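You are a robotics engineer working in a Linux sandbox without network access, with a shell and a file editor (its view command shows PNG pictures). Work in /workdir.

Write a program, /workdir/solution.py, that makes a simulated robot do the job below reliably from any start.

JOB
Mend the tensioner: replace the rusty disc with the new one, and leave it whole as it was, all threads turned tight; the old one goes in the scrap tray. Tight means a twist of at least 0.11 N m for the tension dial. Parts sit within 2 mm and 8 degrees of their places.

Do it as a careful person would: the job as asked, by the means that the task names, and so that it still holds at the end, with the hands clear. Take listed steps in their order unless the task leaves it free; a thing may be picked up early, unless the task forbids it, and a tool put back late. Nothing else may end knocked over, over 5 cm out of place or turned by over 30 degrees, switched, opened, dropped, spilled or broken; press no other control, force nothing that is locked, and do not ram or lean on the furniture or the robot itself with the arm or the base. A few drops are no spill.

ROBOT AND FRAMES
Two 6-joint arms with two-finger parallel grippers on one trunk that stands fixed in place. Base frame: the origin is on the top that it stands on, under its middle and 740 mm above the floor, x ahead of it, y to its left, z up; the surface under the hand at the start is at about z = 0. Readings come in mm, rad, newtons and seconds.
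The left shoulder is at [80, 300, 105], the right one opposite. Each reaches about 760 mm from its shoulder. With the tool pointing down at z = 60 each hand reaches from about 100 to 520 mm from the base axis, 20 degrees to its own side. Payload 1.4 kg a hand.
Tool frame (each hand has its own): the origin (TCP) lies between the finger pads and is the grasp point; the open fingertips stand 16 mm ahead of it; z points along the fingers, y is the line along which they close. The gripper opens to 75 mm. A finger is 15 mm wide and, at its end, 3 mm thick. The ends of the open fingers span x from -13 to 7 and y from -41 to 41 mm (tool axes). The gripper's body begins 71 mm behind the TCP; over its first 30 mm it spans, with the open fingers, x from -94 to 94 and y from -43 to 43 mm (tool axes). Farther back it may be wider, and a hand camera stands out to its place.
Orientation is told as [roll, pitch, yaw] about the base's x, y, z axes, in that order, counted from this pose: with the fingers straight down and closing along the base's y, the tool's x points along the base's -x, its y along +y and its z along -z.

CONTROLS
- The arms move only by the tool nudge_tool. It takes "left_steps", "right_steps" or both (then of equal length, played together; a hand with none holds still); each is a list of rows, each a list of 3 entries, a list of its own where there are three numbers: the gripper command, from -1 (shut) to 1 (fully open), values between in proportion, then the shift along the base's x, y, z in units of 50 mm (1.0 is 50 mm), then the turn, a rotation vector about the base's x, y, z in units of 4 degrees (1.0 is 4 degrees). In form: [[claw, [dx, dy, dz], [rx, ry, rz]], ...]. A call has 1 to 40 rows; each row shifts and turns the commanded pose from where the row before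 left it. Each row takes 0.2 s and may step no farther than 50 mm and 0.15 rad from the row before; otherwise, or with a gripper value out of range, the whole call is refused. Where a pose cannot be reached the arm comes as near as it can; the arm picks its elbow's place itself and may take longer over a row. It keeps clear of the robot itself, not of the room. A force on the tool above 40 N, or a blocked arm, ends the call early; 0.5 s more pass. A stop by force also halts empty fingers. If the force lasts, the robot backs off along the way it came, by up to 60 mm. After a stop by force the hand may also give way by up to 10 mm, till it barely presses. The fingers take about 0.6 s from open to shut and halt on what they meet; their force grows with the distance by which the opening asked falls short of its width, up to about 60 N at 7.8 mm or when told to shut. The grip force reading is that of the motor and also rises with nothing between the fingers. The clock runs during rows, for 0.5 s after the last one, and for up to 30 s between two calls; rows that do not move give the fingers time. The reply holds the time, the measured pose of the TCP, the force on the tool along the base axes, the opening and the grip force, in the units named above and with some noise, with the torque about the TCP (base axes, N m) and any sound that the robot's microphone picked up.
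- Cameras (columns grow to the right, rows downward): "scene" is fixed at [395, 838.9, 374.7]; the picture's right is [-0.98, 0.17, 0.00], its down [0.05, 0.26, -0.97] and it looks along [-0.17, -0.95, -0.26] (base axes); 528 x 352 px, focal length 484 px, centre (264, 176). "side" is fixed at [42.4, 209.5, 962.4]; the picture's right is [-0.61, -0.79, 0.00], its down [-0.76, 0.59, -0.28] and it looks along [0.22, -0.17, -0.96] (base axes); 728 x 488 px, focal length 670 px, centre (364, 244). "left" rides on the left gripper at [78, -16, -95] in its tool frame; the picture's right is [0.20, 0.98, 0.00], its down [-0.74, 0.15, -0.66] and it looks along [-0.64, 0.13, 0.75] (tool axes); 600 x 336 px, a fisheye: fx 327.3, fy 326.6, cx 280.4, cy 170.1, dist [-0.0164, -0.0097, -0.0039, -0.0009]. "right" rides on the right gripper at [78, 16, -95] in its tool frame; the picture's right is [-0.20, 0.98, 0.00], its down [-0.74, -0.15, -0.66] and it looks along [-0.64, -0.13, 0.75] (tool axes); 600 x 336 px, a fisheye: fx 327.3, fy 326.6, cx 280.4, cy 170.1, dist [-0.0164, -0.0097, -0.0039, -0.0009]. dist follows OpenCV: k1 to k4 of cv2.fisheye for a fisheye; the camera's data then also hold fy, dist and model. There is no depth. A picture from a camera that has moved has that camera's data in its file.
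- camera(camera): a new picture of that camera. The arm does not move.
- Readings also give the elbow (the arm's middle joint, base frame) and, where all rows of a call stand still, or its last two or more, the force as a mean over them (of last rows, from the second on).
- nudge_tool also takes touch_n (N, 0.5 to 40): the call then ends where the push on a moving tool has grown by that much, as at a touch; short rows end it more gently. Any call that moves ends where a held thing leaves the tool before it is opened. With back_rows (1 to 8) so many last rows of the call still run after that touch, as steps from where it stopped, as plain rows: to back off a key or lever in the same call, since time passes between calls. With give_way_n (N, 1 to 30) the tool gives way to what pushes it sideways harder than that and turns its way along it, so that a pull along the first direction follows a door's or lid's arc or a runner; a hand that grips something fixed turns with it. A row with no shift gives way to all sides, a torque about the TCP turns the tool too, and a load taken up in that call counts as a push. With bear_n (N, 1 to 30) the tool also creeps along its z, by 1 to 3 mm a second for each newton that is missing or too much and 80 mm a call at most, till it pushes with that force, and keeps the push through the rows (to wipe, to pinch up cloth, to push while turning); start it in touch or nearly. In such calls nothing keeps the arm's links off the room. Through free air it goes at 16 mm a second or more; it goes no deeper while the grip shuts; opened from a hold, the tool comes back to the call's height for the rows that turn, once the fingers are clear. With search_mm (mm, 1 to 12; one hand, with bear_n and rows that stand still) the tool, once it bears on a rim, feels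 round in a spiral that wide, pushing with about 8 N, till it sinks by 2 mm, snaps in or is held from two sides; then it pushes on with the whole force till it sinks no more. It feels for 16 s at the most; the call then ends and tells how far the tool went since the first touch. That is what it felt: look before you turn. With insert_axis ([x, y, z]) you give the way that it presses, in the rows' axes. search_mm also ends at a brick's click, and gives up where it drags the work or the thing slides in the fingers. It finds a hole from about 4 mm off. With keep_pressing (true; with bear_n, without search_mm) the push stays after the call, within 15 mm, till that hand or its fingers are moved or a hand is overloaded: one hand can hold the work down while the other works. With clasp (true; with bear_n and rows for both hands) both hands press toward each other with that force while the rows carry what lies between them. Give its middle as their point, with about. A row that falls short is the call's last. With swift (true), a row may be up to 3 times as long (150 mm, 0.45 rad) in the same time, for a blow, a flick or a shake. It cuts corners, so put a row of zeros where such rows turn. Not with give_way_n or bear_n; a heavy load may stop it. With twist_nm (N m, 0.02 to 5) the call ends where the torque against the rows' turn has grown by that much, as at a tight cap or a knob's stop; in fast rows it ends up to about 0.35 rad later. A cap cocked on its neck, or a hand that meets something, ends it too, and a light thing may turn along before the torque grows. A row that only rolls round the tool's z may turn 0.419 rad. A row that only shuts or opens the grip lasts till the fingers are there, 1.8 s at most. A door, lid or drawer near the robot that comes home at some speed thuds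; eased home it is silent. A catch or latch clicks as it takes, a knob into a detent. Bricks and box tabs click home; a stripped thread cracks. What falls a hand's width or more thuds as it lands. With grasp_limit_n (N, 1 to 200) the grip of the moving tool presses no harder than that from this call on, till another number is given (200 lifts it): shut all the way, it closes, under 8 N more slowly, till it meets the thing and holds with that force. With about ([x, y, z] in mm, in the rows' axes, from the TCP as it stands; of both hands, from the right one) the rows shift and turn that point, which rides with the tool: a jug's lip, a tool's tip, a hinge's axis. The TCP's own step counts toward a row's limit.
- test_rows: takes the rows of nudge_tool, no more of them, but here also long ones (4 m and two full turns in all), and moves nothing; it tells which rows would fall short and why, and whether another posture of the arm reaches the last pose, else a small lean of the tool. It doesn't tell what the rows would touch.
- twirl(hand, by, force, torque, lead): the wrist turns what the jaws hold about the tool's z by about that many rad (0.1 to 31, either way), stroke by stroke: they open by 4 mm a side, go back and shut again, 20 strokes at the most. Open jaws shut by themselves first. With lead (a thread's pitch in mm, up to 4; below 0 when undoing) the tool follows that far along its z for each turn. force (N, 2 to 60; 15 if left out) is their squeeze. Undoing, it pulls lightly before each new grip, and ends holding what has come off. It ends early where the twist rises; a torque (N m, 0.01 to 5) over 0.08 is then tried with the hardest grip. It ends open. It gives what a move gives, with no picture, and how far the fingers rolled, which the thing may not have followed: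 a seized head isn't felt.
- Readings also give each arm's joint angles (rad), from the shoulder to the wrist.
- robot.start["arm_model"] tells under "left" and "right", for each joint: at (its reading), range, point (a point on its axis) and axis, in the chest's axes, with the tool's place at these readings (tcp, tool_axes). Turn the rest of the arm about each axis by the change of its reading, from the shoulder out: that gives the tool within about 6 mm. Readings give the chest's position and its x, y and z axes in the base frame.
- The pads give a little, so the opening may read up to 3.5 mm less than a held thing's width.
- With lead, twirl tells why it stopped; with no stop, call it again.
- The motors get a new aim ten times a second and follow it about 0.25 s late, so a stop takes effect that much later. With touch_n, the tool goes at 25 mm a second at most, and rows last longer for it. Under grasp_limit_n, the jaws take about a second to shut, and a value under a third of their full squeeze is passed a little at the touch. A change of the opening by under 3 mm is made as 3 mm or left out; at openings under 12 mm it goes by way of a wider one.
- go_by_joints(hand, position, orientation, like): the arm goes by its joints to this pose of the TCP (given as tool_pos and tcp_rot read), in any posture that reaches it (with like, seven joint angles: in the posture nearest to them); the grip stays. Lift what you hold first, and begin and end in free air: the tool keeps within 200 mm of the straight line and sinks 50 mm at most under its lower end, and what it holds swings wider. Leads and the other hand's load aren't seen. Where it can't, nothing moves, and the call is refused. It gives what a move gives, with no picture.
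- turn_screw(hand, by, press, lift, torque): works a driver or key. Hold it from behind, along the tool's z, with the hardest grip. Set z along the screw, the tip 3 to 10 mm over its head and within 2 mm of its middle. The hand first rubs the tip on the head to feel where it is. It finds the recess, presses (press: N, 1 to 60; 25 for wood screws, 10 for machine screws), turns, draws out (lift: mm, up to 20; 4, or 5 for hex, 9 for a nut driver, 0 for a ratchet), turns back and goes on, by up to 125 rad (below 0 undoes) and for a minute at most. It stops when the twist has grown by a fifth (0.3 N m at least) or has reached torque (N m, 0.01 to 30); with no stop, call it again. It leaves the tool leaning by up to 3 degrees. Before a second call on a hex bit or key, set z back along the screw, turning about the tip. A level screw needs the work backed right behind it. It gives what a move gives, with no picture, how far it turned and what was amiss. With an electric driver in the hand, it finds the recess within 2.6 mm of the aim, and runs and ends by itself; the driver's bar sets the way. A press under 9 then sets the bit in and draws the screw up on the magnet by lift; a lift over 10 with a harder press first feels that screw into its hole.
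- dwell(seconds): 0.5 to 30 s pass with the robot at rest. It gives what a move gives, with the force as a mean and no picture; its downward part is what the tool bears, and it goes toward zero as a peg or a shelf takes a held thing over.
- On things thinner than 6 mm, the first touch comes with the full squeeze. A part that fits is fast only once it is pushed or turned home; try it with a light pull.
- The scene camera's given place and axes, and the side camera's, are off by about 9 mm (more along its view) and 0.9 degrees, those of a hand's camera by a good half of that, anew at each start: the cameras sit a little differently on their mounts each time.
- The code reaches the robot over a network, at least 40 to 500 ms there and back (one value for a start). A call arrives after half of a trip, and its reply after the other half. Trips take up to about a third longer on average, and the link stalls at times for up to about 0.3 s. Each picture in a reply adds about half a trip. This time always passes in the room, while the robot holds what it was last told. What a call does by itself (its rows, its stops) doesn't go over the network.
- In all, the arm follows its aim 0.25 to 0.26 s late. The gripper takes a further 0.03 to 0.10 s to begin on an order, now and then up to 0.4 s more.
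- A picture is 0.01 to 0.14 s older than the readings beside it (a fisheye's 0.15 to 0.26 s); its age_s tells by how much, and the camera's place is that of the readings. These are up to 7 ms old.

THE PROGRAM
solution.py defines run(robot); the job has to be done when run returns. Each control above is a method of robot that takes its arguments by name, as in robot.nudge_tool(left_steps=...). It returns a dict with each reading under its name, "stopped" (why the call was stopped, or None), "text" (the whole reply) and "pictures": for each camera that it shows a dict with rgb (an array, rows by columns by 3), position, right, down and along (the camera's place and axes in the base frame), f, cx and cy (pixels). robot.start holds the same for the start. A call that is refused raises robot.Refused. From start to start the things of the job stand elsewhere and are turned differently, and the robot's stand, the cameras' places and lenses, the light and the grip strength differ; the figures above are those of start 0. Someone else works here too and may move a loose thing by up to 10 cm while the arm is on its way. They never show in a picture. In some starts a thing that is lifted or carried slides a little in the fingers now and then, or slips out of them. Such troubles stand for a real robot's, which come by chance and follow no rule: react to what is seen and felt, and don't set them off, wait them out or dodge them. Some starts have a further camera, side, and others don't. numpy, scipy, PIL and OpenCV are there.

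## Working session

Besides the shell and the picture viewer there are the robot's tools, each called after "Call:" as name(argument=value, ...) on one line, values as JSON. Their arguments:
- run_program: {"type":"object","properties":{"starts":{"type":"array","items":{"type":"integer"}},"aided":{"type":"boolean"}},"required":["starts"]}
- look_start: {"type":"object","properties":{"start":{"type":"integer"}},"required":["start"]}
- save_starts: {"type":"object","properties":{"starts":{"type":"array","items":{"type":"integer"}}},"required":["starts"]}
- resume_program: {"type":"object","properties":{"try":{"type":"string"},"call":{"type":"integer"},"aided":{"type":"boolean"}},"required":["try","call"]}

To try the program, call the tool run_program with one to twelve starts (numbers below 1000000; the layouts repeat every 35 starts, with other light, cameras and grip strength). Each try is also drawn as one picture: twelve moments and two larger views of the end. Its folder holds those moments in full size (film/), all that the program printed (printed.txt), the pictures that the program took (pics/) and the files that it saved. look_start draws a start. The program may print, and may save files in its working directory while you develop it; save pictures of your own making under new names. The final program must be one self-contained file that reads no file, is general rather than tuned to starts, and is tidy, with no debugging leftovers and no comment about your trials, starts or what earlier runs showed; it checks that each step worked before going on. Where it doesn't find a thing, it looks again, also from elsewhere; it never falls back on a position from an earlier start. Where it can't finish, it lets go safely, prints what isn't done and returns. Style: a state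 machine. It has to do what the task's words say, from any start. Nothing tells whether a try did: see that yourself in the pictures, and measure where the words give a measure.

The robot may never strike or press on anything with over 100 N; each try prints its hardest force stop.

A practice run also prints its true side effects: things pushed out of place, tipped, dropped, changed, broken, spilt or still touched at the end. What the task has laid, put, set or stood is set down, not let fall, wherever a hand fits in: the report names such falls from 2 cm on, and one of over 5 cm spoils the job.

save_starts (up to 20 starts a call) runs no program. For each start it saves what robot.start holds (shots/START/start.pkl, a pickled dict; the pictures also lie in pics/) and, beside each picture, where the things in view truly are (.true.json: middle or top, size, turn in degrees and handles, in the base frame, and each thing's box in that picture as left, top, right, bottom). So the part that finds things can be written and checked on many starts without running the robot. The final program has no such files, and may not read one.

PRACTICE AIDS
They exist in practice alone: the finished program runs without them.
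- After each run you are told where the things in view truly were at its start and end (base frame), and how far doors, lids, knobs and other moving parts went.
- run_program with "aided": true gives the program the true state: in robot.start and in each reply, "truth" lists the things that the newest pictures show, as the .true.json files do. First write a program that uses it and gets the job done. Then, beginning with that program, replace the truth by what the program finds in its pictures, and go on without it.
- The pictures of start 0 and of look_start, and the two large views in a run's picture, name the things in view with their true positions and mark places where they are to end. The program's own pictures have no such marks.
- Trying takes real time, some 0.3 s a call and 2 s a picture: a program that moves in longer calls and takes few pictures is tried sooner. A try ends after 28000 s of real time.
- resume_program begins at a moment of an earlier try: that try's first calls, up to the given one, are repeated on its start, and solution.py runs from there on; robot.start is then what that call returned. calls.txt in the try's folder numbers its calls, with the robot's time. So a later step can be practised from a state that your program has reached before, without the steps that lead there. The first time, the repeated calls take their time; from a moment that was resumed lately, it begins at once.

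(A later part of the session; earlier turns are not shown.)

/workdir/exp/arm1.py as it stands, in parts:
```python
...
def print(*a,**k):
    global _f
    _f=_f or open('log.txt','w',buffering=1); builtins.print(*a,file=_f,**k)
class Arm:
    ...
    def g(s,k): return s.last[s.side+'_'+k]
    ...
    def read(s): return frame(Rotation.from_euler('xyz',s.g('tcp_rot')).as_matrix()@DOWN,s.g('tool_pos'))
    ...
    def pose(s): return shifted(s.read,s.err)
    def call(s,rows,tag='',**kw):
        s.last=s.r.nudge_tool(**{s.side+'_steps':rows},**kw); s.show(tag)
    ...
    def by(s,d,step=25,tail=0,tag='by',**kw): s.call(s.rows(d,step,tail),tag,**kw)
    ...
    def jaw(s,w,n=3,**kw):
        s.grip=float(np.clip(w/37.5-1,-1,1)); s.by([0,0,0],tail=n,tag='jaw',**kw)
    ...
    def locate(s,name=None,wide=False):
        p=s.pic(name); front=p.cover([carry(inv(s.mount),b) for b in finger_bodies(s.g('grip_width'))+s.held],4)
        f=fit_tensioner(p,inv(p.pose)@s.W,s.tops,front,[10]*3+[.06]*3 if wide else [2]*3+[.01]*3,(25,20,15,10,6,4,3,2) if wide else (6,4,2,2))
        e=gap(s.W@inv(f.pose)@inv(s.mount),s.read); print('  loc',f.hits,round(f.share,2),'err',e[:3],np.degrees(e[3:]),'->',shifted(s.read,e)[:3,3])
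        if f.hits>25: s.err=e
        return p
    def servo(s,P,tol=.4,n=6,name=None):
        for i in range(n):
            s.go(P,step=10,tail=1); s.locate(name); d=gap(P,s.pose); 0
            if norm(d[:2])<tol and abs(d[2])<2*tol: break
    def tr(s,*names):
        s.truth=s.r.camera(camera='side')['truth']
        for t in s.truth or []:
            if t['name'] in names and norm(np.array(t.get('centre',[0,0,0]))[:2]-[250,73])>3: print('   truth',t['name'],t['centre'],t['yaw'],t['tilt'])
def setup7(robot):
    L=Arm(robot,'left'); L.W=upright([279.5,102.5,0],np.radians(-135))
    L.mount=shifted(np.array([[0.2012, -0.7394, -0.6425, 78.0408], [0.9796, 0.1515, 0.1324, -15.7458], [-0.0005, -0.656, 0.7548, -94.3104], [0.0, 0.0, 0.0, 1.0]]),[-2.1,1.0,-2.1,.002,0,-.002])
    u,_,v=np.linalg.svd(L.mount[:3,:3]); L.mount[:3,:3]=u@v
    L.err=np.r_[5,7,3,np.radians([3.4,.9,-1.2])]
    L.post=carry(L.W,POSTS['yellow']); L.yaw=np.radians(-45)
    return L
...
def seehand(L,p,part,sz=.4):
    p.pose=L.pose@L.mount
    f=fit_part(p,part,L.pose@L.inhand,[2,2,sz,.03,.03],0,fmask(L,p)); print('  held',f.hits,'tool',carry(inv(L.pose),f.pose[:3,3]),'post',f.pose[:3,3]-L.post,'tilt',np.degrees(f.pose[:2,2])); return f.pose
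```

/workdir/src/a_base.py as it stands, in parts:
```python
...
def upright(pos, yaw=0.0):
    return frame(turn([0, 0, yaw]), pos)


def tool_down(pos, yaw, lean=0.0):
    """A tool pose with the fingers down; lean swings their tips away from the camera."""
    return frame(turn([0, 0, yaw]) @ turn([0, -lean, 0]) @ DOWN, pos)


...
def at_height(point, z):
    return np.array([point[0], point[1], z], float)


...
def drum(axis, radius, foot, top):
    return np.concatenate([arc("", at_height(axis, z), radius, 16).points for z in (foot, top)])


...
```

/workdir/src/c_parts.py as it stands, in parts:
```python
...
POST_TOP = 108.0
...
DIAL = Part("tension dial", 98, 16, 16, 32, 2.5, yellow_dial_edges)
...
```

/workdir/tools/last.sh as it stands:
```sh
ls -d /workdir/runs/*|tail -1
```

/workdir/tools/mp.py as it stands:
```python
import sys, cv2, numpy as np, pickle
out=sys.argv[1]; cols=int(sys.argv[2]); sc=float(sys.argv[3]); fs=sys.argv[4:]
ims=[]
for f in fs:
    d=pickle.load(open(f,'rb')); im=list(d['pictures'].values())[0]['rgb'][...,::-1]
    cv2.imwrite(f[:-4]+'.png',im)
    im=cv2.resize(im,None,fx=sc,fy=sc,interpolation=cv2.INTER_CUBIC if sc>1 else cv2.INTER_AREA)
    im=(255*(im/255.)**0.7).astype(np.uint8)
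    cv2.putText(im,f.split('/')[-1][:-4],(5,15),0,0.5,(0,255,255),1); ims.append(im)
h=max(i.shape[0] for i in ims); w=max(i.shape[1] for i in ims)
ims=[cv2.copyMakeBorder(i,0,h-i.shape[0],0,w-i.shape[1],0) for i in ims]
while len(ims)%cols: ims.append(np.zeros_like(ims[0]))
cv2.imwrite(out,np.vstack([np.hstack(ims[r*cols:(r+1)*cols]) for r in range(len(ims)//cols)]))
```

```bash
cd /workdir && cat runs/010_start7/log.txt | grep -v "^  loc" | cut -c1-170 | sed -n 1,135p
```

```text
===== new disc
jaw t324.7 p [310.64 131.55 138.59] tilt [ 0.01 -0.55] F [0.8, -0.5, 0.4] T [-0.01, 0.02, 0.01] w 52.1 0.1 
go t326.5 p [422.74 121.55 132.59] tilt [ 2.24 -1.04] F [-1.6, 0.8, -0.7] T [-0.05, -0.1, 0.0] w 52.1 0.0  left hand out of reach, approached as far as the arm can:row 5 
go t328.1 p [421.14 130.65  63.09] tilt [-1.82  0.81] F [-0.5, -1.3, 0.5] T [0.01, 0.0, -0.03] w 52.1 0.0 
  part 54 [430.99 126.24   6.04]
go t330.5 p [430.54 125.15  25.19] tilt [-0.39  0.04] F [0.3, 0.4, -0.6] T [-0.02, -0.03, 0.01] w 52.1 0.1 
  part 44 [430.77 124.68   6.35] in tool [-0.43 -0.41 18.84]
go t332.2 p [430.84 124.95  24.99] tilt [ 0.18 -0.11] F [0.6, -0.9, 1.4] T [0.01, 0.0, -0.01] w 52.1 0.2 
  part 45 [430.81 124.58   6.75] in tool [ 0.03 -0.34 18.25]
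jaw t334.6 p [430.64 125.45  25.19] tilt [ 0.18 -0.06] F [1.0, -0.6, 2.0] T [0.02, -0.02, -0.01] w 30.4 24.7 
go t337.4 p [441.04 119.75 121.19] tilt [ 2.86 -1.29] F [-1.0, 1.2, -0.6] T [-0.05, -0.1, 0.01] w 30.4 25.0  left hand out of reach, approached as far as the arm can:row 
go t339.4 p [295.04 136.95 135.59] tilt [-2.01  2.92] F [1.0, -1.8, 0.9] T [0.04, 0.05, 0.01] w 30.4 25.1 
  held 34 tool [-0.31  0.04 18.22] post [-13.5    6.56 117.92] tilt [ 0.66 -2.06]
by t341.3 p [308.66 131.05 128.83] tilt [-1.78  2.59] F [-0.7, 0.0, -0.7] T [0.01, -0.03, 0.06] w 30.4 24.7 
  held 36 tool [-0.41  0.03 18.29] post [ -2.03  -1.51 111.1 ] tilt [ 0.33 -1.68]
by t342.9 p [310.48 132.22 128.69] tilt [-1.55  2.66] F [-1.1, 0.1, -0.7] T [0.0, 0.02, -0.01] w 30.4 24.8 
  held 37 tool [-0.42 -0.01 18.32] post [  1.34   0.38 110.31] tilt [ 0.25 -1.79]
by t344.6 p [310.47 131.65 128.73] tilt [-1.64  2.58] F [0.0, 0.3, 0.7] T [-0.02, 0.02, 0.02] w 30.4 24.2 
  held 35 tool [-0.41 -0.04 18.33] post [  1.28   0.44 110.3 ] tilt [ 0.33 -1.76]
by t346.2 p [309.84 132.54 126.13] tilt [-1.79  2.64] F [0.0, 0.1, -0.7] T [0.05, 0.02, 0.01] w 30.4 24.5 
  held 36 tool [-0.41 -0.02 18.3 ] post [  0.4    1.08 107.76] tilt [ 0.51 -2.04]
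by t347.9 p [309.79 132.12 127.65] tilt [-1.72  2.62] F [0.1, 0.1, -0.1] T [0.01, 0.0, -0.02] w 30.4 23.9 
down t349.7 p [309.09 131.12 120.05] tilt [-1.72  2.62] F [1.0, -0.6, -0.2] T [-0.02, 0.03, 0.04] w 30.4 24.8 
  held 36 tool [-0.4   0.08 18.24] post [  0.05  -0.05 101.86] tilt [ 0.36 -1.68]
slide t353.3 p [310.05 130.23  69.79] tilt [-1.42  2.6 ] F [0.2, -0.2, -0.2] T [-0.05, 0.0, 0.01] w 30.4 24.2 
  held 28 tool [-0.44  0.08 18.35] post [ 0.6  -0.57 51.37] tilt [ 0.66 -1.58]
touch t355.7 p [310.51 131.64  63.62] tilt [-1.46  2.62] F [0.1, -0.6, 1.3] T [0.0, -0.02, 0.01] w 30.4 24.9  as was asked; the commanded pose now lies on the row's line,
  held 26 tool [-0.6   0.04 18.42] post [ 0.66 -0.67 45.21] tilt [ 0.87 -2.81]
jaw t357.5 p [309.47 130.67  63.53] tilt [-1.46  2.65] F [-0.4, -0.4, 0.8] T [-0.02, -0.03, -0.03] w 48.3 0.0 
go t360.3 p [308.82 134.27 131.57] tilt [-0.14  0.44] F [1.5, -0.6, -0.6] T [-0.01, -0.03, 0.0] w 48.3 0.1 
   truth new disc [309.0, 132.0, 51.0] 153.0 180
===== disc
jaw t362.7 p [307.62 133.02 131.12] tilt [-0.35  0.16] F [0.8, -0.7, 0.6] T [0.0, 0.02, 0.0] w 52.1 0.1 
go t365.5 p [288.42 355.32 136.52] tilt [0.21 0.37] F [-1.3, -0.2, -1.5] T [0.04, -0.04, 0.02] w 52.1 0.1 
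go t367.3 p [292.12 360.52  60.52] tilt [ 0.31 -0.16] F [0.0, 0.2, 0.3] T [-0.01, 0.02, 0.01] w 52.1 0.1 
  part 38 [292.97 358.81  -0.13]
go t369.7 p [294.22 358.42  21.42] tilt [-0.01  0.01] F [0.1, 0.8, 1.2] T [0.01, 0.0, -0.01] w 52.1 0.0 
  part 44 [292.43 356.69  -1.44] in tool [ 1.45 -2.02 22.86]
go t371.3 p [291.22 357.42  19.62] tilt [-0.45 -0.14] F [0.6, 0.3, -0.2] T [0.01, -0.03, 0.0] w 52.1 0.1 
  part 43 [292.29 356.38  -1.18] in tool [-1.39 -0.76 20.78]
jaw t374.2 p [291.52 357.12  19.82] tilt [-0.43 -0.14] F [-1.2, -0.6, 1.0] T [0.02, 0.0, 0.0] w 15.0 24.2 
go t377.0 p [290.72 355.02 133.42] tilt [-0.28  0.06] F [-0.2, -0.3, -0.9] T [0.0, 0.0, 0.01] w 15.0 23.5 
go t379.7 p [315.32 132.12 136.52] tilt [ 0.37 -0.49] F [1.2, -0.2, 0.8] T [0.04, -0.02, -0.01] w 14.7 23.1 
  held 27 tool [-0.49  0.2  21.02] post [  6.57  -0.37 115.57] tilt [-1.07 -1.09]
by t381.4 p [306.24 133.82 130.28] tilt [-0.13 -0.2 ] F [0.2, -0.7, -0.7] T [0.01, 0.04, 0.0] w 14.7 23.6 
  held 28 tool [-0.59  0.21 21.03] post [ -1.9    2.28 109.21] tilt [-0.09 -1.37]
by t383.0 p [308.7  133.02 132.34] tilt [ 0.22 -0.43] F [-0.5, 0.3, 0.3] T [0.0, 0.01, 0.0] w 14.7 23.7 
  held 26 tool [-0.59  0.22 21.04] post [  0.26   0.35 111.43] tilt [-0.58 -1.04]
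by t384.7 p [309.08 132.39 132.66] tilt [ 0.4  -0.58] F [-0.4, -0.2, -0.8] T [-0.01, 0.0, 0.02] w 14.7 23.5 
  held 27 tool [-0.57  0.17 21.05] post [  0.08  -0.25 111.35] tilt [-0.72 -1.09]
by t386.3 p [307.33 132.03 130.69] tilt [ 0.12 -0.49] F [-0.3, 0.4, 0.4] T [0.02, -0.01, -0.02] w 14.7 23.4 
  held 29 tool [-0.58  0.23 21.04] post [ -1.01  -0.64 109.69] tilt [-0.45 -1.23]
by t388.0 p [307.75 132.15 130.62] tilt [ 0.19 -0.39] F [-0.4, 0.2, 0.4] T [-0.01, 0.02, 0.0] w 14.7 23.6 
down t389.7 p [309.05 131.85 122.12] tilt [ 0.47 -0.35] F [0.3, 0.5, 0.0] T [0.0, 0.02, -0.01] w 14.7 24.1 
  held 29 tool [-0.59  0.22 21.05] post [  0.45  -0.77 101.17] tilt [-0.8  -1.14]
slide t392.9 p [309.2  131.55  81.81] tilt [ 0.72 -0.5 ] F [0.2, -0.4, 0.7] T [-0.01, 0.01, 0.01] w 14.7 24.0 
  held 26 tool [-0.48  0.31 21.01] post [ 0.59 -0.52 60.61] tilt [-0.42 -0.09]
touch t395.0 p [308.79 131.83  77.21] tilt [ 0.7  -0.31] F [-0.7, 0.1, 0.3] T [-0.01, 0.01, -0.03] w 14.7 24.4  as was asked; the commanded pose now lies on the row's lin
  held 28 tool [-0.33  0.26 21.1 ] post [ 0.39 -0.25 55.98] tilt [-1.28  0.59]
jaw t396.9 p [308.92 132.21  77.17] tilt [ 0.4 -0.1] F [0.1, 0.6, -0.6] T [-0.02, -0.02, 0.0] w 31.8 0.0 
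go t399.4 p [309.04 132.85 134.77] tilt [ 0.19 -0.12] F [-0.8, 0.2, -1.1] T [0.04, 0.0, 0.02] w 31.8 0.1 
   truth disc [309.0, 132.0, 61.0] -148.0 0
===== release collar
jaw t401.4 p [308.25 132.31 135.12] tilt [-0.01 -0.05] F [-0.1, -0.4, -0.1] T [0.05, 0.01, -0.02] w 43.8 0.0 
go t403.8 p [328.35 328.51 133.12] tilt [-0.17 -0.03] F [-2.0, -0.4, -0.7] T [0.03, 0.03, 0.02] w 43.8 0.1 
go t405.4 p [331.15 329.91  62.52] tilt [0.13 0.03] F [-1.1, 0.0, 0.4] T [0.02, -0.01, 0.0] w 43.8 0.0 
  part 0 [323.  332.8   0. ]
go t407.8 p [323.45 334.51  17.92] tilt [0.25 0.07] F [0.1, -1.2, 0.3] T [-0.03, 0.0, 0.01] w 43.8 0.0 
  part 4 [327.41 335.35   1.79] in tool [-3.69  1.48 16.14]
go t409.5 p [326.45 335.21  17.72] tilt [-0.42 -0.11] F [-0.1, 0.6, -1.2] T [0.01, -0.02, -0.01] w 43.8 0.1 
  part 8 [330.85 336.61   3.53] in tool [-4.19  2.18 14.16]
jaw t412.5 p [326.85 335.21  16.72] tilt [-0.33 -0.24] F [-0.5, 0.6, -0.2] T [0.05, -0.02, 0.01] w 0.0 36.6 
go t415.3 p [329.75 335.31 132.12] tilt [-0.29 -0.01] F [-0.8, 1.0, -0.5] T [0.01, 0.0, 0.0] w 0.0 36.6 
go t417.9 p [308.95 133.21 135.92] tilt [ 0.28 -0.49] F [-0.2, -0.2, 0.5] T [0.01, -0.01, 0.01] w 0.0 37.4 
  held 0 tool [-3.76  0.   13.16] post [  2.21  -1.57 123.04] tilt [-0.59  0.43]
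by t419.7 p [307.   133.79 126.28] tilt [ 0.13 -0.4 ] F [1.3, 0.7, 3.5] T [-0.03, -0.03, -0.01] w 0.0 36.2 
  held 0 tool [-3.76  0.   13.16] post [  0.92  -0.65 113.  ] tilt [-0.6   0.42]
by t421.4 p [307.21 134.31 126.04] tilt [ 0.68 -0.59] F [0.5, -0.1, 2.4] T [-0.01, 0.0, -0.03] w 0.0 36.9 
  held 0 tool [-3.76  0.   13.16] post [  0.91  -0.69 112.98] tilt [-1.01  0.62]
by t423.0 p [307.51 134.41 125.99] tilt [ 0.73 -0.75] F [2.6, 0.0, 5.8] T [0.02, 0.02, 0.0] w 0.0 36.7 
  held 0 tool [-3.76 -0.   13.16] post [  0.85  -0.58 113.01] tilt [-1.19  0.77]
by t424.7 p [306.9  134.55 126.  ] tilt [ 1.39 -1.23] F [0.6, 0.0, 6.3] T [-0.01, 0.0, 0.0] w 0.0 36.3 
  held 0 tool [-3.76 -0.   13.16] post [  0.82  -0.62 113.01] tilt [-1.8   1.16]
by t426.2 p [306.94 134.5  125.95] tilt [ 1.83 -1.53] F [1.0, -0.9, 6.9] T [0.0, 0.0, 0.02] w 0.0 36.9 
down t428.1 p [307.04 134.5  125.55] tilt [ 2.32 -1.85] F [0.1, 0.3, 13.5] T [0.03, 0.02, 0.02] w 0.0 37.3 
  held 0 tool [-3.76  0.   13.16] post [  0.75  -0.57 113.07] tilt [-2.8   1.81]
by t429.5 p [306.84 135.   126.22] tilt [ 2.39 -1.81] F [1.3, -1.2, 9.3] T [0.03, 0.0, 0.02] w 0.0 37.6 
search t446.5 p [307.04 136.6  127.02] tilt [ 1.74 -1.9 ] F [0.7, -0.5, 3.6] T [0.03, -0.02, -0.04] w 0.0 37.1 
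  held 0 tool [-3.76  0.   13.16] post [  0.85  -0.08 113.11] tilt [-2.18  1.94]
slide t449.8 p [305.58 135.52 119.48] tilt [ 4.87 -3.94] F [-1.1, 0.0, 28.1] T [0.0, -0.01, -0.01] w 0.0 37.3 
  held 0 tool [-3.76 -0.   13.16] post [  0.59   0.   113.1 ] tilt [-6.09  4.43]
touch t451.7 p [302.45 137.66 132.49] tilt [ 5.67 -4.44] F [-0.4, -1.0, 6.0] T [0.0, 0.02, -0.03] w 0.0 36.8  as was asked; the commanded pose now lies on the row's line,
  held 0 tool [-3.76  0.   13.16] post [ -3.75   2.98 112.71] tilt [-5.26  3.9 ]
jaw t453.6 p [304.19 135.72 122.99] tilt [ 4.93 -4.39] F [-1.3, -0.5, 0.9] T [0.02, 0.0, -0.01] w 39.9 0.1 
go t455.2 p [308.78 135.88 131.02] tilt [0.18 0.39] F [-1.9, 0.6, -1.4] T [-0.03, -0.04, 0.0] w 39.9 0.0 
   truth release collar [367.0, 352.0, 4.0] -94.0 0
===== tension spring
jaw t457.2 p [310.31 133.74 131.72] tilt [0.22 0.4 ] F [-0.2, -0.3, -0.8] T [0.01, 0.03, -0.02] w 33.2 0.1 
go t459.6 p [369.21 298.44 135.42] tilt [0.03 0.26] F [1.1, 0.0, 0.4] T [-0.01, -0.01, 0.0] w 33.2 0.1 
go t461.5 p [370.71 300.34  60.52] tilt [-0.12 -0.06] F [0.8, 0.1, 0.5] T [0.02, -0.01, 0.03] w 33.2 0.1 
  part 17 [370.12 300.57  -2.04]
go t464.0 p [371.61 300.74  18.42] tilt [-0.06 -0.07] F [-1.1, 0.0, -0.2] T [0.0, 0.01, -0.02] w 33.2 0.1 
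  part 23 [370.86 299.84  -5.02] in tool [ 0.57 -0.99 23.44]
go t465.6 p [371.51 300.04  16.62] tilt [ 0.17 -0.05] F [0.4, -0.6, 4.0] T [0.09, -0.03, 0.03] w 33.2 0.0 
  part 24 [371.23 299.    -4.73] in tool [ 0.16 -1.07 21.35]
jaw t468.0 p [371.51 301.34  16.12] tilt [0.51 0.29] F [0.7, 0.4, 1.5] T [0.04, -0.01, 0.01] w 12.6 25.1 
go t470.9 p [370.11 297.84 128.12] tilt [-0.71 -0.42] F [-0.6, 0.5, -1.0] T [-0.03, -0.01, 0.03] w 12.6 24.3 
go t473.2 p [309.01 130.84 137.32] tilt [ 0.02 -0.29] F [-0.5, 1.1, -0.7] T [-0.03, -0.01, -0.04] w 12.6 24.4 
  held 11 tool [ 0.28  0.55 20.86] post [  0.85  -0.22 116.44] tilt [0.51 0.75]
by t475.0 p [310.05 131.61 131.61] tilt [-0.16 -0.31] F [1.0, 0.6, 0.3] T [0.01, -0.02, -0.01] w 12.6 24.2 
  held 11 tool [ 0.19  0.63 20.88] post [  0.28   0.39 110.58] tilt [0.7  0.99]
down t477.2 p [309.14 132.59 125.97] tilt [-0.25 -0.09] F [0.3, 0.4, 2.3] T [0.0, -0.01, 0.0] w 12.6 24.8 
  held 12 tool [ 0.16  0.72 20.87] post [  0.01   0.7  105.36] tilt [0.86 0.86]
slide t479.8 p [305.82 136.22 113.24] tilt [ 0.76 -0.36] F [-1.1, -0.2, 9.9] T [-0.04, -0.01, 0.04] w 12.6 25.0 
  held 0 tool [ 0.03  0.   20.83] post [-3.66  3.91 93.27] tilt [-0.21  0.23]
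touch t481.6 p [303.67 137.18 116.4 ] tilt [ 0.73 -0.2 ] F [0.5, -1.3, 0.2] T [0.0, 0.01, 0.01] w 12.6 24.5  as was asked; the commanded pose now lies on the row's line, 
  held 0 tool [ 0.03  0.   20.83] post [-4.6   4.51 94.08] tilt [-0.13  0.2 ]
jaw t483.5 p [304.66 135.98 114.01] tilt [ 0.71 -0.25] F [0.6, 0.3, -0.4] T [0.01, 0.0, -0.01] w 28.7 0.2 
go t485.3 p [310.27 131.27 133.78] tilt [ 0.41 -0.04] F [-0.7, 1.3, -0.5] T [0.01, 0.01, 0.01] w 28.7 0.0 
   truth tension spring [216.0, 237.0, 7.0] 88.0 90
===== spring collar
jaw t487.3 p [311.95 131.35 133.97] tilt [ 0.24 -0.12] F [-0.8, -0.3, -0.3] T [-0.01, 0.01, -0.04] w 41.6 0.0 
go t489.5 p [289.75 289.45 132.67] tilt [0.17 0.13] F [1.0, 1.0, 0.3] T [-0.03, 0.01, 0.01] w 41.6 0.0 
go t491.1 p [290.85 289.95  62.07] tilt [-0.12 -0.23] F [0.2, -0.2, 0.0] T [0.01, -0.01, 0.05] w 41.6 0.0 
  part 46 [292.44 293.62  -0.65]
go t493.7 p [292.45 294.25  17.37] tilt [ 0.02 -0.14] F [0.3, 0.0, 1.2] T [0.03, 0.0, 0.01] w 41.6 0.1 
  part 39 [291.38 292.94  -1.01] in tool [ 0.84 -1.43 18.38]
go t495.3 p [292.45 293.75  17.37] tilt [ 0.01 -0.14] F [0.1, 0.1, 0.8] T [0.02, 0.0, -0.01] w 41.6 0.0 
  part 37 [291.45 292.48  -1.07] in tool [ 0.78 -1.38 18.44]
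jaw t497.5 p [292.05 293.55  16.87] tilt [-0.08  0.29] F [-1.2, -0.5, -0.3] T [0.03, 0.0, 0.0] w 21.3 22.2 
go t500.3 p [289.35 292.95 132.17] tilt [-0.59  0.38] F [0.0, 0.2, -0.7] T [0.04, -0.01, -0.01] w 21.0 21.5 
go t502.5 p [307.45 132.25 134.27] tilt [ 0.28 -0.98] F [-1.2, 0.9, 0.2] T [-0.03, -0.03, 0.01] w 21.0 22.0 
  held 28 tool [ 0.35  0.02 18.06] post [ -1.62  -0.36 115.96] tilt [-0.64  2.31]
by t504.1 p [310.52 132.08 129.33] tilt [ 0.29 -0.95] F [0.2, -0.3, 0.7] T [0.03, -0.02, -0.01] w 21.0 21.7 
  held 26 tool [ 0.34  0.02 18.07] post [ -0.69  -0.71 111.33] tilt [-0.04  1.88]
```

```bash
cd /workdir && ls runs/010_start7/*.pkl | xargs -n1 basename | tr '\n' ' '; cat runs/010_start7/log.txt | grep -v "^  loc" | cut -c1-170 | sed -n '136,$p'
```

```text
001.pkl 002.pkl 003pre.pkl 004pre.pkl 005al.pkl 006al.pkl 007al.pkl 008al.pkl 009al.pkl 010dn.pkl 011sl.pkl 012seat.pkl 013open.pkl 014up.pkl 015.pkl 016pre.pkl 017pre.pkl 018al.pkl 019al.pkl 020al.pkl 021al.pkl 022al.pkl 023dn.pkl 024sl.pkl 025seat.pkl 026open.pkl 027up.pkl 028.pkl 029pre.pkl 030pre.pkl 031al.pkl 032al.pkl 033al.pkl 034al.pkl 035al.pkl 036dn.pkl 037se.pkl 038sl.pkl 039seat.pkl 040open.pkl 041up.pkl 042.pkl 043pre.pkl 044pre.pkl 045al.pkl 046al.pkl 047dn.pkl 048sl.pkl 049seat.pkl 050open.pkl 051up.pkl 052.pkl 053pre.pkl 054pre.pkl 055al.pkl 056al.pkl 057al.pkl 058al.pkl 059al.pkl 060dn.pkl 061sl.pkl 062seat.pkl 063open.pkl 064up.pkl 065.pkl 066pre.pkl 067pre.pkl 068al.pkl 069al.pkl 070al.pkl 071al.pkl 072al.pkl 073dn.pkl 074dn.pkl by t505.8 p [308.47 131.31 128.5 ] tilt [ 0.01 -0.73] F [-0.3, 0.2, 0.1] T [0.01, -0.03, 0.0] w 21.0 22.1 
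  held 29 tool [ 0.31  0.07 18.08] post [ -0.45  -0.83 110.43] tilt [0.11 1.95]
by t507.4 p [310.   131.85 128.11] tilt [ 0.14 -0.87] F [-0.2, 0.4, -0.2] T [0.02, 0.01, -0.01] w 21.0 21.5 
  held 26 tool [ 0.35  0.01 18.06] post [  0.53  -0.43 110.07] tilt [-0.3   1.83]
by t509.0 p [309.22 132.38 127.43] tilt [ 0.03 -0.74] F [-0.1, 0.2, 0.6] T [0.03, -0.01, 0.01] w 21.0 22.3 
  held 27 tool [ 0.37  0.   18.02] post [ -0.33   0.22 109.29] tilt [0.2  1.12]
down t511.3 p [309.24 132.19 119.71] tilt [-0.   -0.79] F [-0.3, -0.2, 0.4] T [0.02, 0.01, -0.03] w 21.0 21.7 
  held 24 tool [ 0.37 -0.02 17.97] post [ -0.06   0.09 101.71] tilt [0.14 1.37]
slide t513.1 p [309.33 131.77 112.18] tilt [-0.05 -0.75] F [0.1, 0.2, -0.5] T [0.0, -0.01, 0.01] w 21.0 22.1 
  held 25 tool [ 0.44 -0.09 17.97] post [-0.04  0.06 94.13] tilt [-0.82  0.26]
touch t515.1 p [309.42 131.37 104.1 ] tilt [ 0.17 -0.99] F [0.7, -0.3, 0.1] T [0.0, -0.02, -0.01] w 21.0 21.9 
  held 22 tool [ 0.4   0.01 18.03] post [ 0.5  -0.1  86.34] tilt [-0.21  1.33]
jaw t517.1 p [310.53 132.47 103.37] tilt [ 0.16 -0.86] F [-0.5, -0.4, 0.6] T [0.02, 0.01, 0.01] w 38.1 0.1 
go t519.1 p [309.07 133.89 136.28] tilt [0.06 0.  ] F [0.8, -0.5, -0.1] T [-0.01, 0.03, 0.0] w 38.1 0.1 
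   truth spring collar [309.0, 132.0, 70.0] -135.0 0
===== tension dial
jaw t521.1 p [309.57 132.97 136.53] tilt [ 0.16 -0.06] F [-0.7, -0.4, -0.9] T [0.02, 0.02, 0.0] w 52.1 0.0 
go t523.1 p [331.67 259.77 131.43] tilt [-0.19  0.38] F [0.5, 0.1, -0.1] T [0.0, -0.05, 0.0] w 52.1 0.1 
go t524.7 p [331.57 259.57  64.63] tilt [-0.01  0.01] F [0.4, 0.1, 0.6] T [0.01, -0.02, 0.03] w 52.1 0.0 
  part 55 [331.44 262.11  -0.86]
go t527.2 p [328.37 263.27  17.23] tilt [-0.22  0.05] F [2.1, -1.2, 0.9] T [0.05, 0.01, -0.01] w 52.1 0.0 
  part 50 [330.28 261.53  -0.65] in tool [-2.25 -1.39 17.87]
go t528.8 p [328.87 262.47  17.13] tilt [ 0.02 -0.23] F [-0.3, 0.1, 0.6] T [0.03, 0.0, 0.01] w 52.1 0.0 
  part 50 [330.84 260.75  -0.89] in tool [-2.21 -1.29 18.02]
jaw t531.1 p [328.67 261.77  17.03] tilt [0.07 0.11] F [-0.5, 0.2, 1.4] T [-0.01, -0.06, -0.01] w 30.4 24.8 
go t534.0 p [332.47 260.77 130.83] tilt [ 0.07 -0.53] F [0.8, -0.2, 0.2] T [0.02, -0.03, 0.03] w 30.4 25.2 
go t536.0 p [306.47 132.97 135.63] tilt [-0.06 -0.18] F [0.1, 0.8, -1.4] T [0.01, -0.04, -0.01] w 30.4 24.9 
  held 40 tool [-1.78  0.18 17.86] post [ -1.3   -0.58 117.89] tilt [-1.68  0.14]
by t537.6 p [308.93 132.52 129.85] tilt [ 0.02 -0.34] F [-0.5, -0.9, 0.1] T [0.01, 0.0, 0.04] w 30.4 24.6 
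  held 40 tool [-1.74  0.15 17.8 ] post [  0.32  -1.39 112.15] tilt [-1.67  0.24]
by t539.2 p [308.19 132.82 127.55] tilt [-0.11 -0.2 ] F [-1.3, 0.7, -0.4] T [-0.05, 0.0, 0.06] w 30.4 24.5 
  held 40 tool [-1.77  0.18 17.85] post [  0.38  -0.8  109.54] tilt [-1.62  0.09]
by t541.0 p [308.25 132.8  127.49] tilt [-0.13 -0.21] F [-0.5, -0.2, 1.4] T [0.02, 0.03, 0.01] w 30.4 25.3 
  held 40 tool [-1.78  0.19 17.86] post [  0.48  -0.43 109.51] tilt [-1.59  0.11]
by t542.6 p [308.23 132.86 127.38] tilt [-0.14 -0.2 ] F [0.7, -0.2, -1.1] T [-0.02, -0.03, 0.01] w 30.4 25.4 
  held 40 tool [-1.78  0.21 17.86] post [  0.47  -0.35 109.57] tilt [-1.6   0.05]
by t544.2 p [308.12 132.92 127.54] tilt [-0.23 -0.09] F [0.5, -0.1, -0.5] T [0.03, -0.02, -0.01] w 30.4 24.7 
down t546.2 p [308.42 132.92 119.84] tilt [-0.07 -0.25] F [1.1, 0.0, -0.1] T [0.0, 0.02, -0.02] w 30.4 24.0 
  held 40 tool [-1.55  0.03 17.91] post [  0.2   -0.09 101.75] tilt [-0.09 -0.12]
   truth tension dial [309.0, 132.0, 110.0] -61.0 0
down t548.3 p [308.52 133.25 119.56] tilt [ 0.21 -0.39] F [0.5, -2.9, 2.7] T [0.31, 0.03, 0.01] w 30.4 24.3 
  held 40 tool [-1.52 -0.01 17.89] post [  0.2   -0.15 101.75] tilt [-0.17  0.06]
   truth tension dial [309.0, 132.0, 110.0] -61.0 0
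```

```bash
cd /workdir/runs/010_start7 && python3 ../../tools/mp.py ../../tmp/m.png 3 1.0 028.pkl 042.pkl 044pre.pkl 046al.pkl 047dn.pkl 048sl.pkl 017pre.pkl 025seat.pkl 074dn.pkl
```

```text
(no output)
```

View /workdir/tmp/m.png

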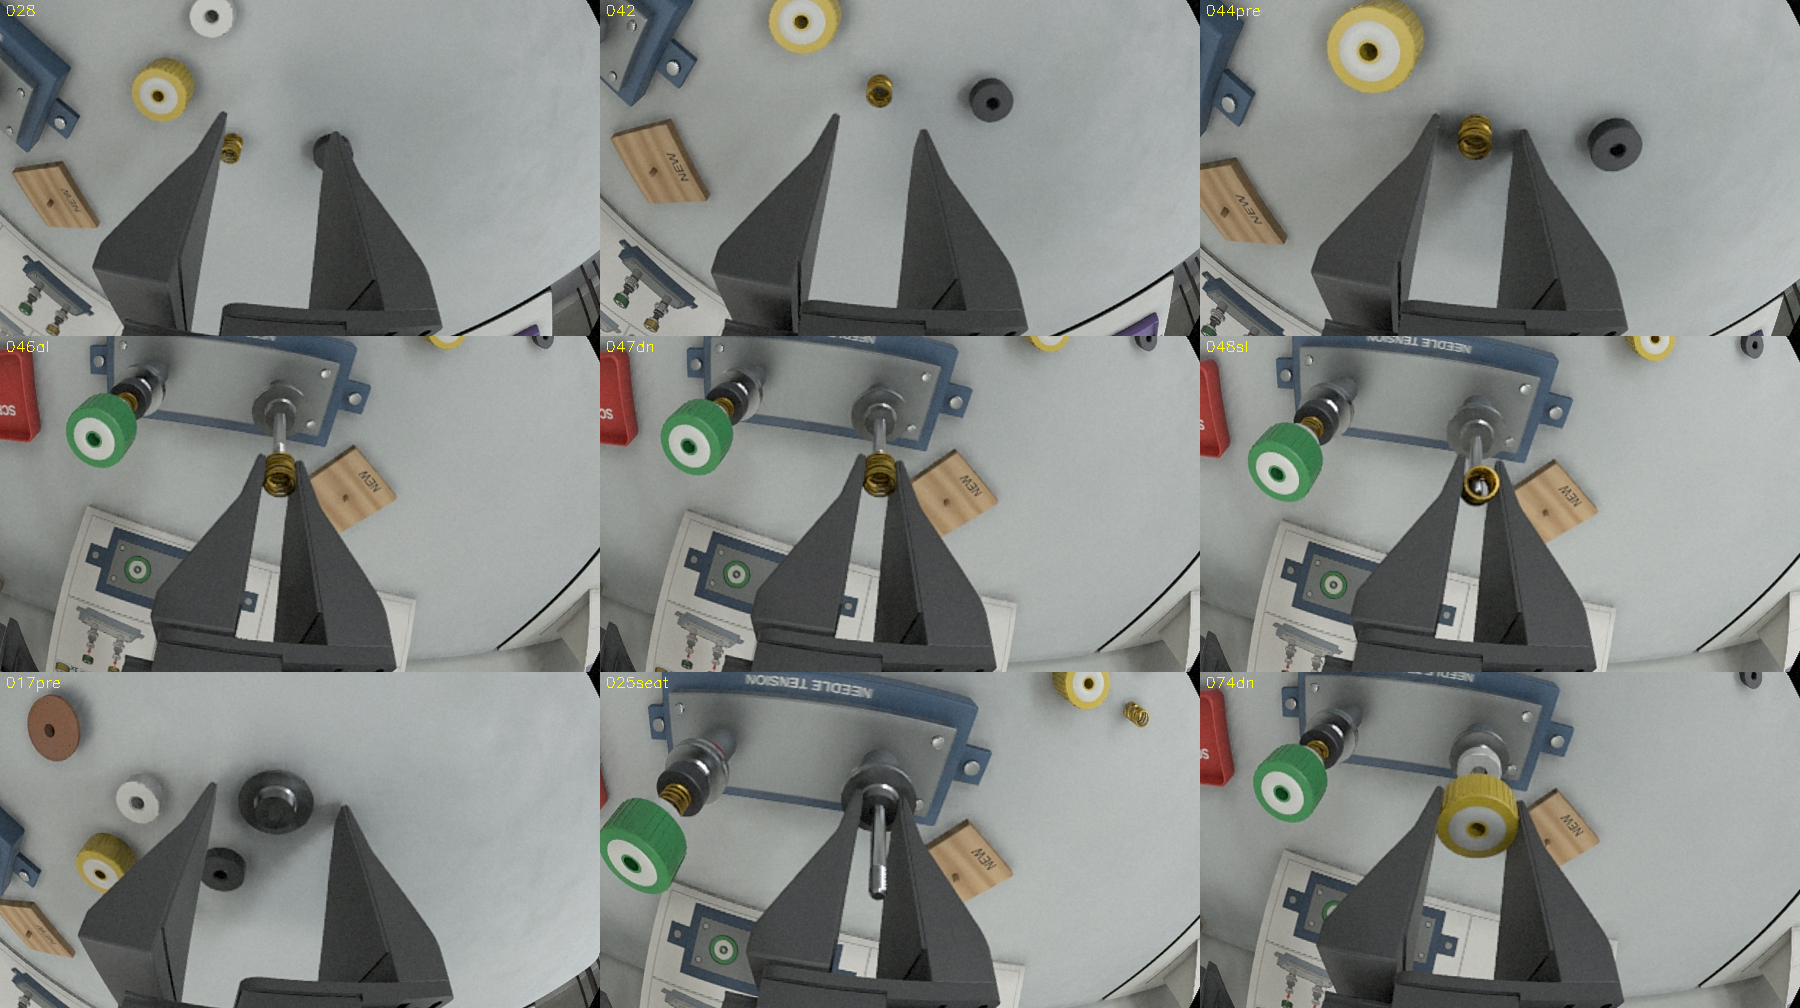

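```bash
cd /workdir && grep -n "" runs/008_start7/calls.txt | sed -n 62,80p | cut -c1-150
cat > exp/e8.py <<'EOF'
def run(robot):
    L=setup7(robot); L.err[:3]=[3.3,7.9,0]; L.tops['yellow']=98; P=lambda z,y=0:tool_down(at_height(L.post,z),L.yaw+np.radians(y))
    L.grip=-1; L.held=[drum(np.zeros(3),16,2,19)]; L.inhand=inv(L.pose)@upright(L.pose[:3,3]-[0,0,18])
    for k in range(4):
        p=L.locate('al'); H=seehand(L,p,DIAL,2); L.inhand=inv(L.pose)@H; d=at_height(L.post,POST_TOP+2)-H[:3,3]
        if norm(d[:2])<.5 and abs(d[2])<1.2: break
        L.by(d,step=10,tail=1)
    L.by([0,0,-12],step=2,touch_n=3,tag='down'); p=L.locate('dn'); H=seehand(L,p,DIAL); L.tr(DIAL.name)
    a=np.radians(-60); L.by([0,0,-1.5,0,0,a],tag='first',twist_nm=.06); L.tr(DIAL.name)
    L.jaw(46,n=0); L.held=[]; L.tops['yellow']=100; L.locate(); L.servo(P(120,0),n=2)
    L.by([0,0,0,0,0,np.radians(45)])
    for k in range(18):
        L.jaw(0,n=0,grasp_limit_n=15)
        y0=L.g('joint angles')[6]
        L.by([0,0,-1.4,0,0,np.radians(-135)],tag='turn',twist_nm=.08); st=L.last['stopped']; L.tr(DIAL.name)
        if st: print(st); break
        L.jaw(46,n=0); L.by([0,0,1.1,0,0,np.radians(135)],tag='back')
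    for t in (.08,.12,.16,.2):
        L.call([[L.grip,[0,0,0],[0,0,-.5]]]*20,'tight',twist_nm=t); print(L.last['text'].split('\n')[-1]); L.tr(DIAL.name)
        L.call([[L.grip,[0,0,0],[0,0,0]]]*3,'still')
        L.by([0,0,0,0,0,np.radians(2)],tail=2,tag='ease')
EOF
cat src/a_base.py src/b_models.py src/c_parts.py exp/arm1.py exp/e8.py > solution.py
```

```text
62:62 148.1 s nudge_tool
63:63 149.5 s nudge_tool
64:64 149.8 s camera
65:65 151.5 s nudge_tool
66:66 151.9 s camera
67:67 152.3 s camera
68:68 154.4 s nudge_tool
69:69 154.7 s camera
70:70 156.6 s nudge_tool
71:71 159.1 s nudge_tool
72:72 159.4 s camera
73:73 160.9 s nudge_tool
74:74 162.5 s nudge_tool
75:75 162.8 s camera
76:76 163.3 s camera
77:77 165.0 s nudge_tool
78:78 166.1 s nudge_tool
79:79 168.1 s nudge_tool
80:80 168.4 s camera
```

Call:
resume_program(try="008_start7", call=67, aided=true)

```text
start 7: the program ran to its end; ended at 325 s after 86 calls; force stops 0; side effects: tension dial0 is still touched; picture: runs/011_start7/film.png
truly, at the start (base frame, mm): felt washer middle [309.0, 132.0, 44.0], turned -135.0 degrees; new disc middle [427.0, 123.0, 13.0], turned -170.0 degrees; disc middle [309.0, 132.0, 61.0], turned -135.0 degrees; release collar middle [309.0, 132.0, 70.0], turned -135.0 degrees; tension spring middle [309.0, 132.0, 82.0], turned -135.0 degrees; spring collar middle [309.0, 132.0, 94.0], turned -135.0 degrees; felt washer middle [250.0, 73.0, 44.0], turned -135.0 degrees; disc middle [250.0, 73.0, 51.0], turned -135.0 degrees; disc middle [250.0, 73.0, 61.0], turned -135.0 degrees; release collar middle [250.0, 73.0, 70.0], turned -135.0 degrees; tension spring middle [250.0, 73.0, 82.0], turned -135.0 degrees; spring collar middle [250.0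, 73.0, 94.0], turned -135.0 degrees; tension dial middle [309.0, 132.0, 106.0], turned -135.0 degrees; tension dial middle [250.0, 73.0, 106.0], turned -135.0 degrees; rusty disc middle [309.0, 132.0, 51.0], turned -135.0 degrees; scrap tray top [138.0, -81.0, 4.0], turned -135.0 degrees
truly, at the end (base frame, mm): felt washer middle [309.0, 132.0, 44.0], turned -135.0 degrees; new disc middle [427.0, 123.0, 13.0], turned -170.0 degrees; disc middle [309.0, 132.0, 61.0], turned -135.0 degrees; release collar middle [309.0, 132.0, 70.0], turned -135.0 degrees; tension spring middle [309.0, 132.0, 82.0], turned -135.0 degrees; spring collar middle [309.0, 132.0, 94.0], turned -136.0 degrees; felt washer middle [250.0, 73.0, 44.0], turned -135.0 degrees; disc middle [250.0, 73.0, 51.0], turned -135.0 degrees; disc middle [250.0, 73.0, 61.0], turned -135.0 degrees; release collar middle [250.0, 73.0, 70.0], turned -135.0 degrees; tension spring middle [250.0, 73.0, 82.0], turned -135.0 degrees; spring collar middle [250.0, 73.0, 94.0], turned -135.0 degrees; tension dial middle [309.0, 132.0, 106.0], turned -70.0 degrees; tension dial middle [250.0, 73.0, 106.0], turned -135.0 degrees; rusty disc middle [309.0, 132.0, 51.0], turned -135.0 degrees; scrap tray top [138.0, -81.0, 4.0], turned -135.0 degrees
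```

```bash
cd /workdir && cat $(tools/last.sh 2>/dev/null || sh tools/last.sh)/log.txt | grep -v "^  loc\|^jaw" | cut -c1-210
```

```text
  held 40 tool [-1.28  0.01 18.41] post [  2.5    1.9  117.39] tilt [-0.16  0.32]
by t154.0 p [307.25 133.46 128.1 ] tilt [-0.31  0.05] F [0.6, 0.2, 0.0] T [-0.01, 0.03, 0.01] w 30.4 18.7 
  held 40 tool [-1.31  0.06 18.43] post [ -0.97   0.95 109.46] tilt [ 0.11 -0.01]
by t155.7 p [308.57 133.91 129.3 ] tilt [-0.21 -0.16] F [-0.6, -0.4, 0.0] T [-0.01, 0.0, 0.03] w 30.4 18.0 
  held 40 tool [-1.28  0.04 18.41] post [  0.03   0.27 111.07] tilt [-0.11  0.24]
down t158.2 p [308.12 132.3  120.49] tilt [0.29 0.19] F [0.5, 0.5, -0.7] T [-0.03, 0.01, -0.02] w 30.4 18.6  as was asked; the commanded pose now lies on the row's line, as far along as the tool got
  held 40 tool [-1.17  0.01 18.5 ] post [  0.12  -0.01 101.9 ] tilt [-0.34 -0.24]
   truth tension dial [309.0, 132.0, 110.0] -62.0 0
first t161.9 p [309.01 133.72 119.31] tilt [-2.82  1.11] F [-1.6, -1.0, 2.8] T [-0.08, -0.33, 0.01] w 30.8 20.1 
   truth tension dial [309.0, 132.0, 110.0] -120.0 0
go t166.6 p [307.98 131.93 119.15] tilt [-0.45 -0.43] F [-0.1, 0.9, -0.7] T [-0.03, 0.02, 0.02] w 45.8 0.1 
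go t168.2 p [310.08 132.09 118.99] tilt [-0.23  0.23] F [0.2, 0.2, -0.1] T [0.01, 0.01, -0.03] w 45.8 0.1 
by t170.7 p [310.34 131.31 118.9 ] tilt [2.06 1.89] F [0.3, -1.0, -0.5] T [0.01, 0.0, -0.03] w 45.8 0.0 
turn t176.9 p [307.64 131.01 117.6 ] tilt [-4.81  2.26] F [0.0, -0.4, 1.9] T [-0.25, -0.24, 0.0] w 32.2 16.9 
   truth tension dial [309.0, 132.0, 109.0] 105.0 0
back t182.4 p [310.44 131.61 118.3 ] tilt [2.06 2.3 ] F [0.1, -0.3, -0.1] T [-0.02, -0.03, -0.05] w 46.2 0.1 
turn t188.7 p [307.84 131.11 118.1 ] tilt [-5.14  2.28] F [-1.7, 0.2, -0.3] T [-0.3, -0.31, 0.02] w 31.5 15.0 
   truth tension dial [309.0, 132.0, 109.0] -30.0 0
back t194.6 p [310.74 129.71 119.5 ] tilt [1.66 2.01] F [0.5, -0.4, -0.8] T [-0.03, -0.03, 0.01] w 46.5 0.0 
turn t200.9 p [307.84 130.01 118.6 ] tilt [-4.67  2.23] F [-0.8, -1.5, 1.0] T [-0.12, -0.09, 0.01] w 32.2 15.6 
   truth tension dial [309.0, 132.0, 109.0] -166.0 0
back t206.8 p [310.74 131.01 118.  ] tilt [2.18 2.01] F [1.1, -0.6, 1.0] T [0.01, 0.03, 0.01] w 46.2 0.0 
turn t214.2 p [308.24 132.01 117.2 ] tilt [-4.93  2.29] F [-1.2, 0.0, 0.3] T [-0.23, -0.27, 0.02] w 31.5 14.9 
   truth tension dial [309.0, 132.0, 108.0] 61.0 0
back t220.0 p [310.14 130.51 119.1 ] tilt [2.06 1.84] F [1.7, -0.5, 0.4] T [0.05, -0.02, 0.03] w 46.5 0.1 
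turn t226.5 p [308.64 130.91 118.5 ] tilt [-4.73  2.11] F [-0.7, -0.4, 1.8] T [-0.11, -0.11, 0.03] w 31.8 17.0 
   truth tension dial [309.0, 132.0, 108.0] -75.0 0
back t232.4 p [310.34 129.81 118.9 ] tilt [2.05 1.76] F [1.8, -1.2, 1.6] T [0.01, 0.03, -0.01] w 45.8 0.0 
turn t239.8 p [307.44 130.51 117.6 ] tilt [-5.1   2.31] F [-2.4, 1.4, 0.5] T [-0.2, -0.31, 0.02] w 31.1 15.2 
   truth tension dial [309.0, 132.0, 107.0] 151.0 0
back t245.6 p [310.44 130.21 119.3 ] tilt [2.18 2.23] F [-0.1, -0.5, 0.2] T [-0.02, -0.02, 0.01] w 46.2 0.2 
turn t252.6 p [308.74 131.51 118.4 ] tilt [-4.99  2.52] F [-0.5, 0.8, 0.6] T [-0.21, -0.25, 0.02] w 32.2 15.0 
   truth tension dial [309.0, 132.0, 107.0] 16.0 0
back t258.5 p [310.34 131.11 118.6 ] tilt [2.18 2.01] F [1.9, -0.9, 0.7] T [0.02, 0.03, -0.01] w 46.2 0.1 
turn t265.3 p [308.24 131.21 118.1 ] tilt [-4.86  2.23] F [-1.6, 1.0, 0.6] T [-0.18, -0.21, 0.01] w 31.1 14.7 
   truth tension dial [309.0, 132.0, 107.0] -119.0 0
back t271.2 p [310.04 130.61 118.9 ] tilt [2.   1.88] F [0.7, -0.2, 0.4] T [-0.01, -0.01, -0.01] w 46.2 0.0 
turn t278.1 p [308.64 131.61 118.1 ] tilt [-4.86  2.23] F [-0.6, -0.4, 0.8] T [-0.2, -0.22, 0.01] w 31.8 14.9 
   truth tension dial [309.0, 132.0, 106.0] 107.0 0
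back t284.1 p [310.04 130.41 118.1 ] tilt [1.77 1.89] F [0.7, 0.0, 0.7] T [0.0, -0.02, -0.01] w 45.8 0.0 
turn t290.9 p [308.24 130.81 118.  ] tilt [-4.81  2.1 ] F [-1.4, -0.1, 0.0] T [-0.15, -0.26, 0.02] w 31.1 15.2 
   truth tension dial [309.0, 132.0, 106.0] -29.0 0
back t296.7 p [310.34 131.11 118.4 ] tilt [1.77 2.  ] F [0.2, -0.3, 0.1] T [-0.01, 0.06, 0.01] w 46.2 0.0 
turn t301.4 p [308.44 131.91 118.  ] tilt [-0.07  0.73] F [0.5, 0.1, 0.8] T [-0.1, 0.11, -0.06] w 31.1 10.9 eft hand): the torque grew by the amount asked; the commanded pose is now the measured one
   truth tension dial [309.0, 132.0, 106.0] -60.0 0
stopped in row 5 (left hand): the torque grew by the amount asked; the commanded pose is now the measured one
tight t303.0 p [308.54 131.91 118.1 ] tilt [-0.06  0.69] F [0.4, -0.4, -0.2] T [-0.11, 0.09, -0.03] w 31.1 11.4 eft hand): the torque grew by the amount asked; the commanded pose is now the measured one
stopped in row 3 (left hand): the torque grew by the amount asked; the commanded pose is now the measured one
   truth tension dial [309.0, 132.0, 106.0] -61.0 0
still t304.8 p [308.44 131.91 118.  ] tilt [-0.06  0.69] F [0.1, 0.7, 0.2] T [-0.06, 0.01, -0.01] w 31.1 11.2 
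ease t306.2 p [308.54 131.71 118.  ] tilt [0.01 0.92] F [-0.1, 0.4, 0.8] T [-0.11, 0.04, -0.06] w 31.1 11.6 
tight t308.2 p [308.34 131.71 118.  ] tilt [-0.15  0.79] F [-0.2, 0.5, 0.5] T [-0.01, 0.03, 0.02] w 31.1 11.8 eft hand): the torque grew by the amount asked; the commanded pose is now the measured one
stopped in row 4 (left hand): the torque grew by the amount asked; the commanded pose is now the measured one
   truth tension dial [309.0, 132.0, 106.0] -63.0 0
still t310.0 p [308.34 131.81 117.9 ] tilt [-0.15  0.79] F [0.3, 0.0, 0.3] T [-0.03, 0.02, 0.03] w 31.1 11.0 
ease t311.5 p [308.74 132.11 118.  ] tilt [-0.05  0.89] F [0.5, 0.2, 0.7] T [-0.1, 0.1, -0.08] w 31.1 11.5 
tight t314.4 p [308.44 131.71 117.8 ] tilt [-0.55  0.47] F [0.3, 0.2, 1.0] T [-0.07, 0.07, -0.05] w 31.1 10.7 eft hand): the torque grew by the amount asked; the commanded pose is now the measured one
stopped in row 5 (left hand): the torque grew by the amount asked; the commanded pose is now the measured one
   truth tension dial [309.0, 132.0, 106.0] -67.0 0
still t316.2 p [308.44 131.81 117.8 ] tilt [-0.48  0.56] F [0.7, -0.4, -0.2] T [0.0, 0.04, -0.03] w 31.1 10.8 
ease t317.6 p [308.84 132.01 117.8 ] tilt [-0.39  0.61] F [1.2, -0.6, 0.6] T [-0.1, 0.08, -0.11] w 31.1 10.8 
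tight t321.4 p [309.64 130.41 117.4 ] tilt [-1.16  0.32] F [0.8, -0.3, 1.4] T [-0.08, 0.06, -0.05] w 30.4 13.4 eft hand): the torque grew by the amount asked; the commanded pose is now the measured one
stopped in row 11 (left hand): the torque grew by the amount asked; the commanded pose is now the measured one
   truth tension dial [309.0, 132.0, 106.0] -70.0 0
still t323.2 p [309.44 130.31 117.4 ] tilt [-1.16  0.32] F [-0.2, 0.3, 0.5] T [0.04, -0.02, -0.01] w 30.4 13.0 
ease t324.6 p [309.44 130.61 117.3 ] tilt [-1.15  0.36] F [-0.1, 0.8, -0.5] T [-0.05, -0.02, -0.1] w 30.4 13.2 
```

```bash
cd /workdir && cat > exp/e9.py <<'EOF'
def run(robot):
    L=setup7(robot); L.err[:3]=[3.3,7.9,0]; L.grip=-1
    L.jaw(0,n=2,grasp_limit_n=40)
    def roll(deg,n,**kw):
        ax=-L.read[:3,2]; y0=L.g('joint angles')[6]
        L.call([[L.grip,[0,0,0],list(ax*deg/4)]]*n,f'roll{deg}x{n} {kw}',**kw); print('   q6 moved',np.degrees(L.g('joint angles')[6]-y0),[l for l in L.last['text'].split('\n') if not l.startswith(('left_','right_','chest','time','left joints'))]); L.tr(DIAL.name)
    for k in range(10): roll(1,1); 
    roll(2,10)
    for t in (.15,.2,.25,.3,.4,.5,.6,.8,1.0):
        roll(-1,40,twist_nm=t); 
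EOF
cat src/a_base.py src/b_models.py src/c_parts.py exp/arm1.py exp/e9.py > solution.py; tail -2 runs/011_start7/calls.txt
```

```text
152 323.2 s nudge_tool
153 324.6 s nudge_tool
```

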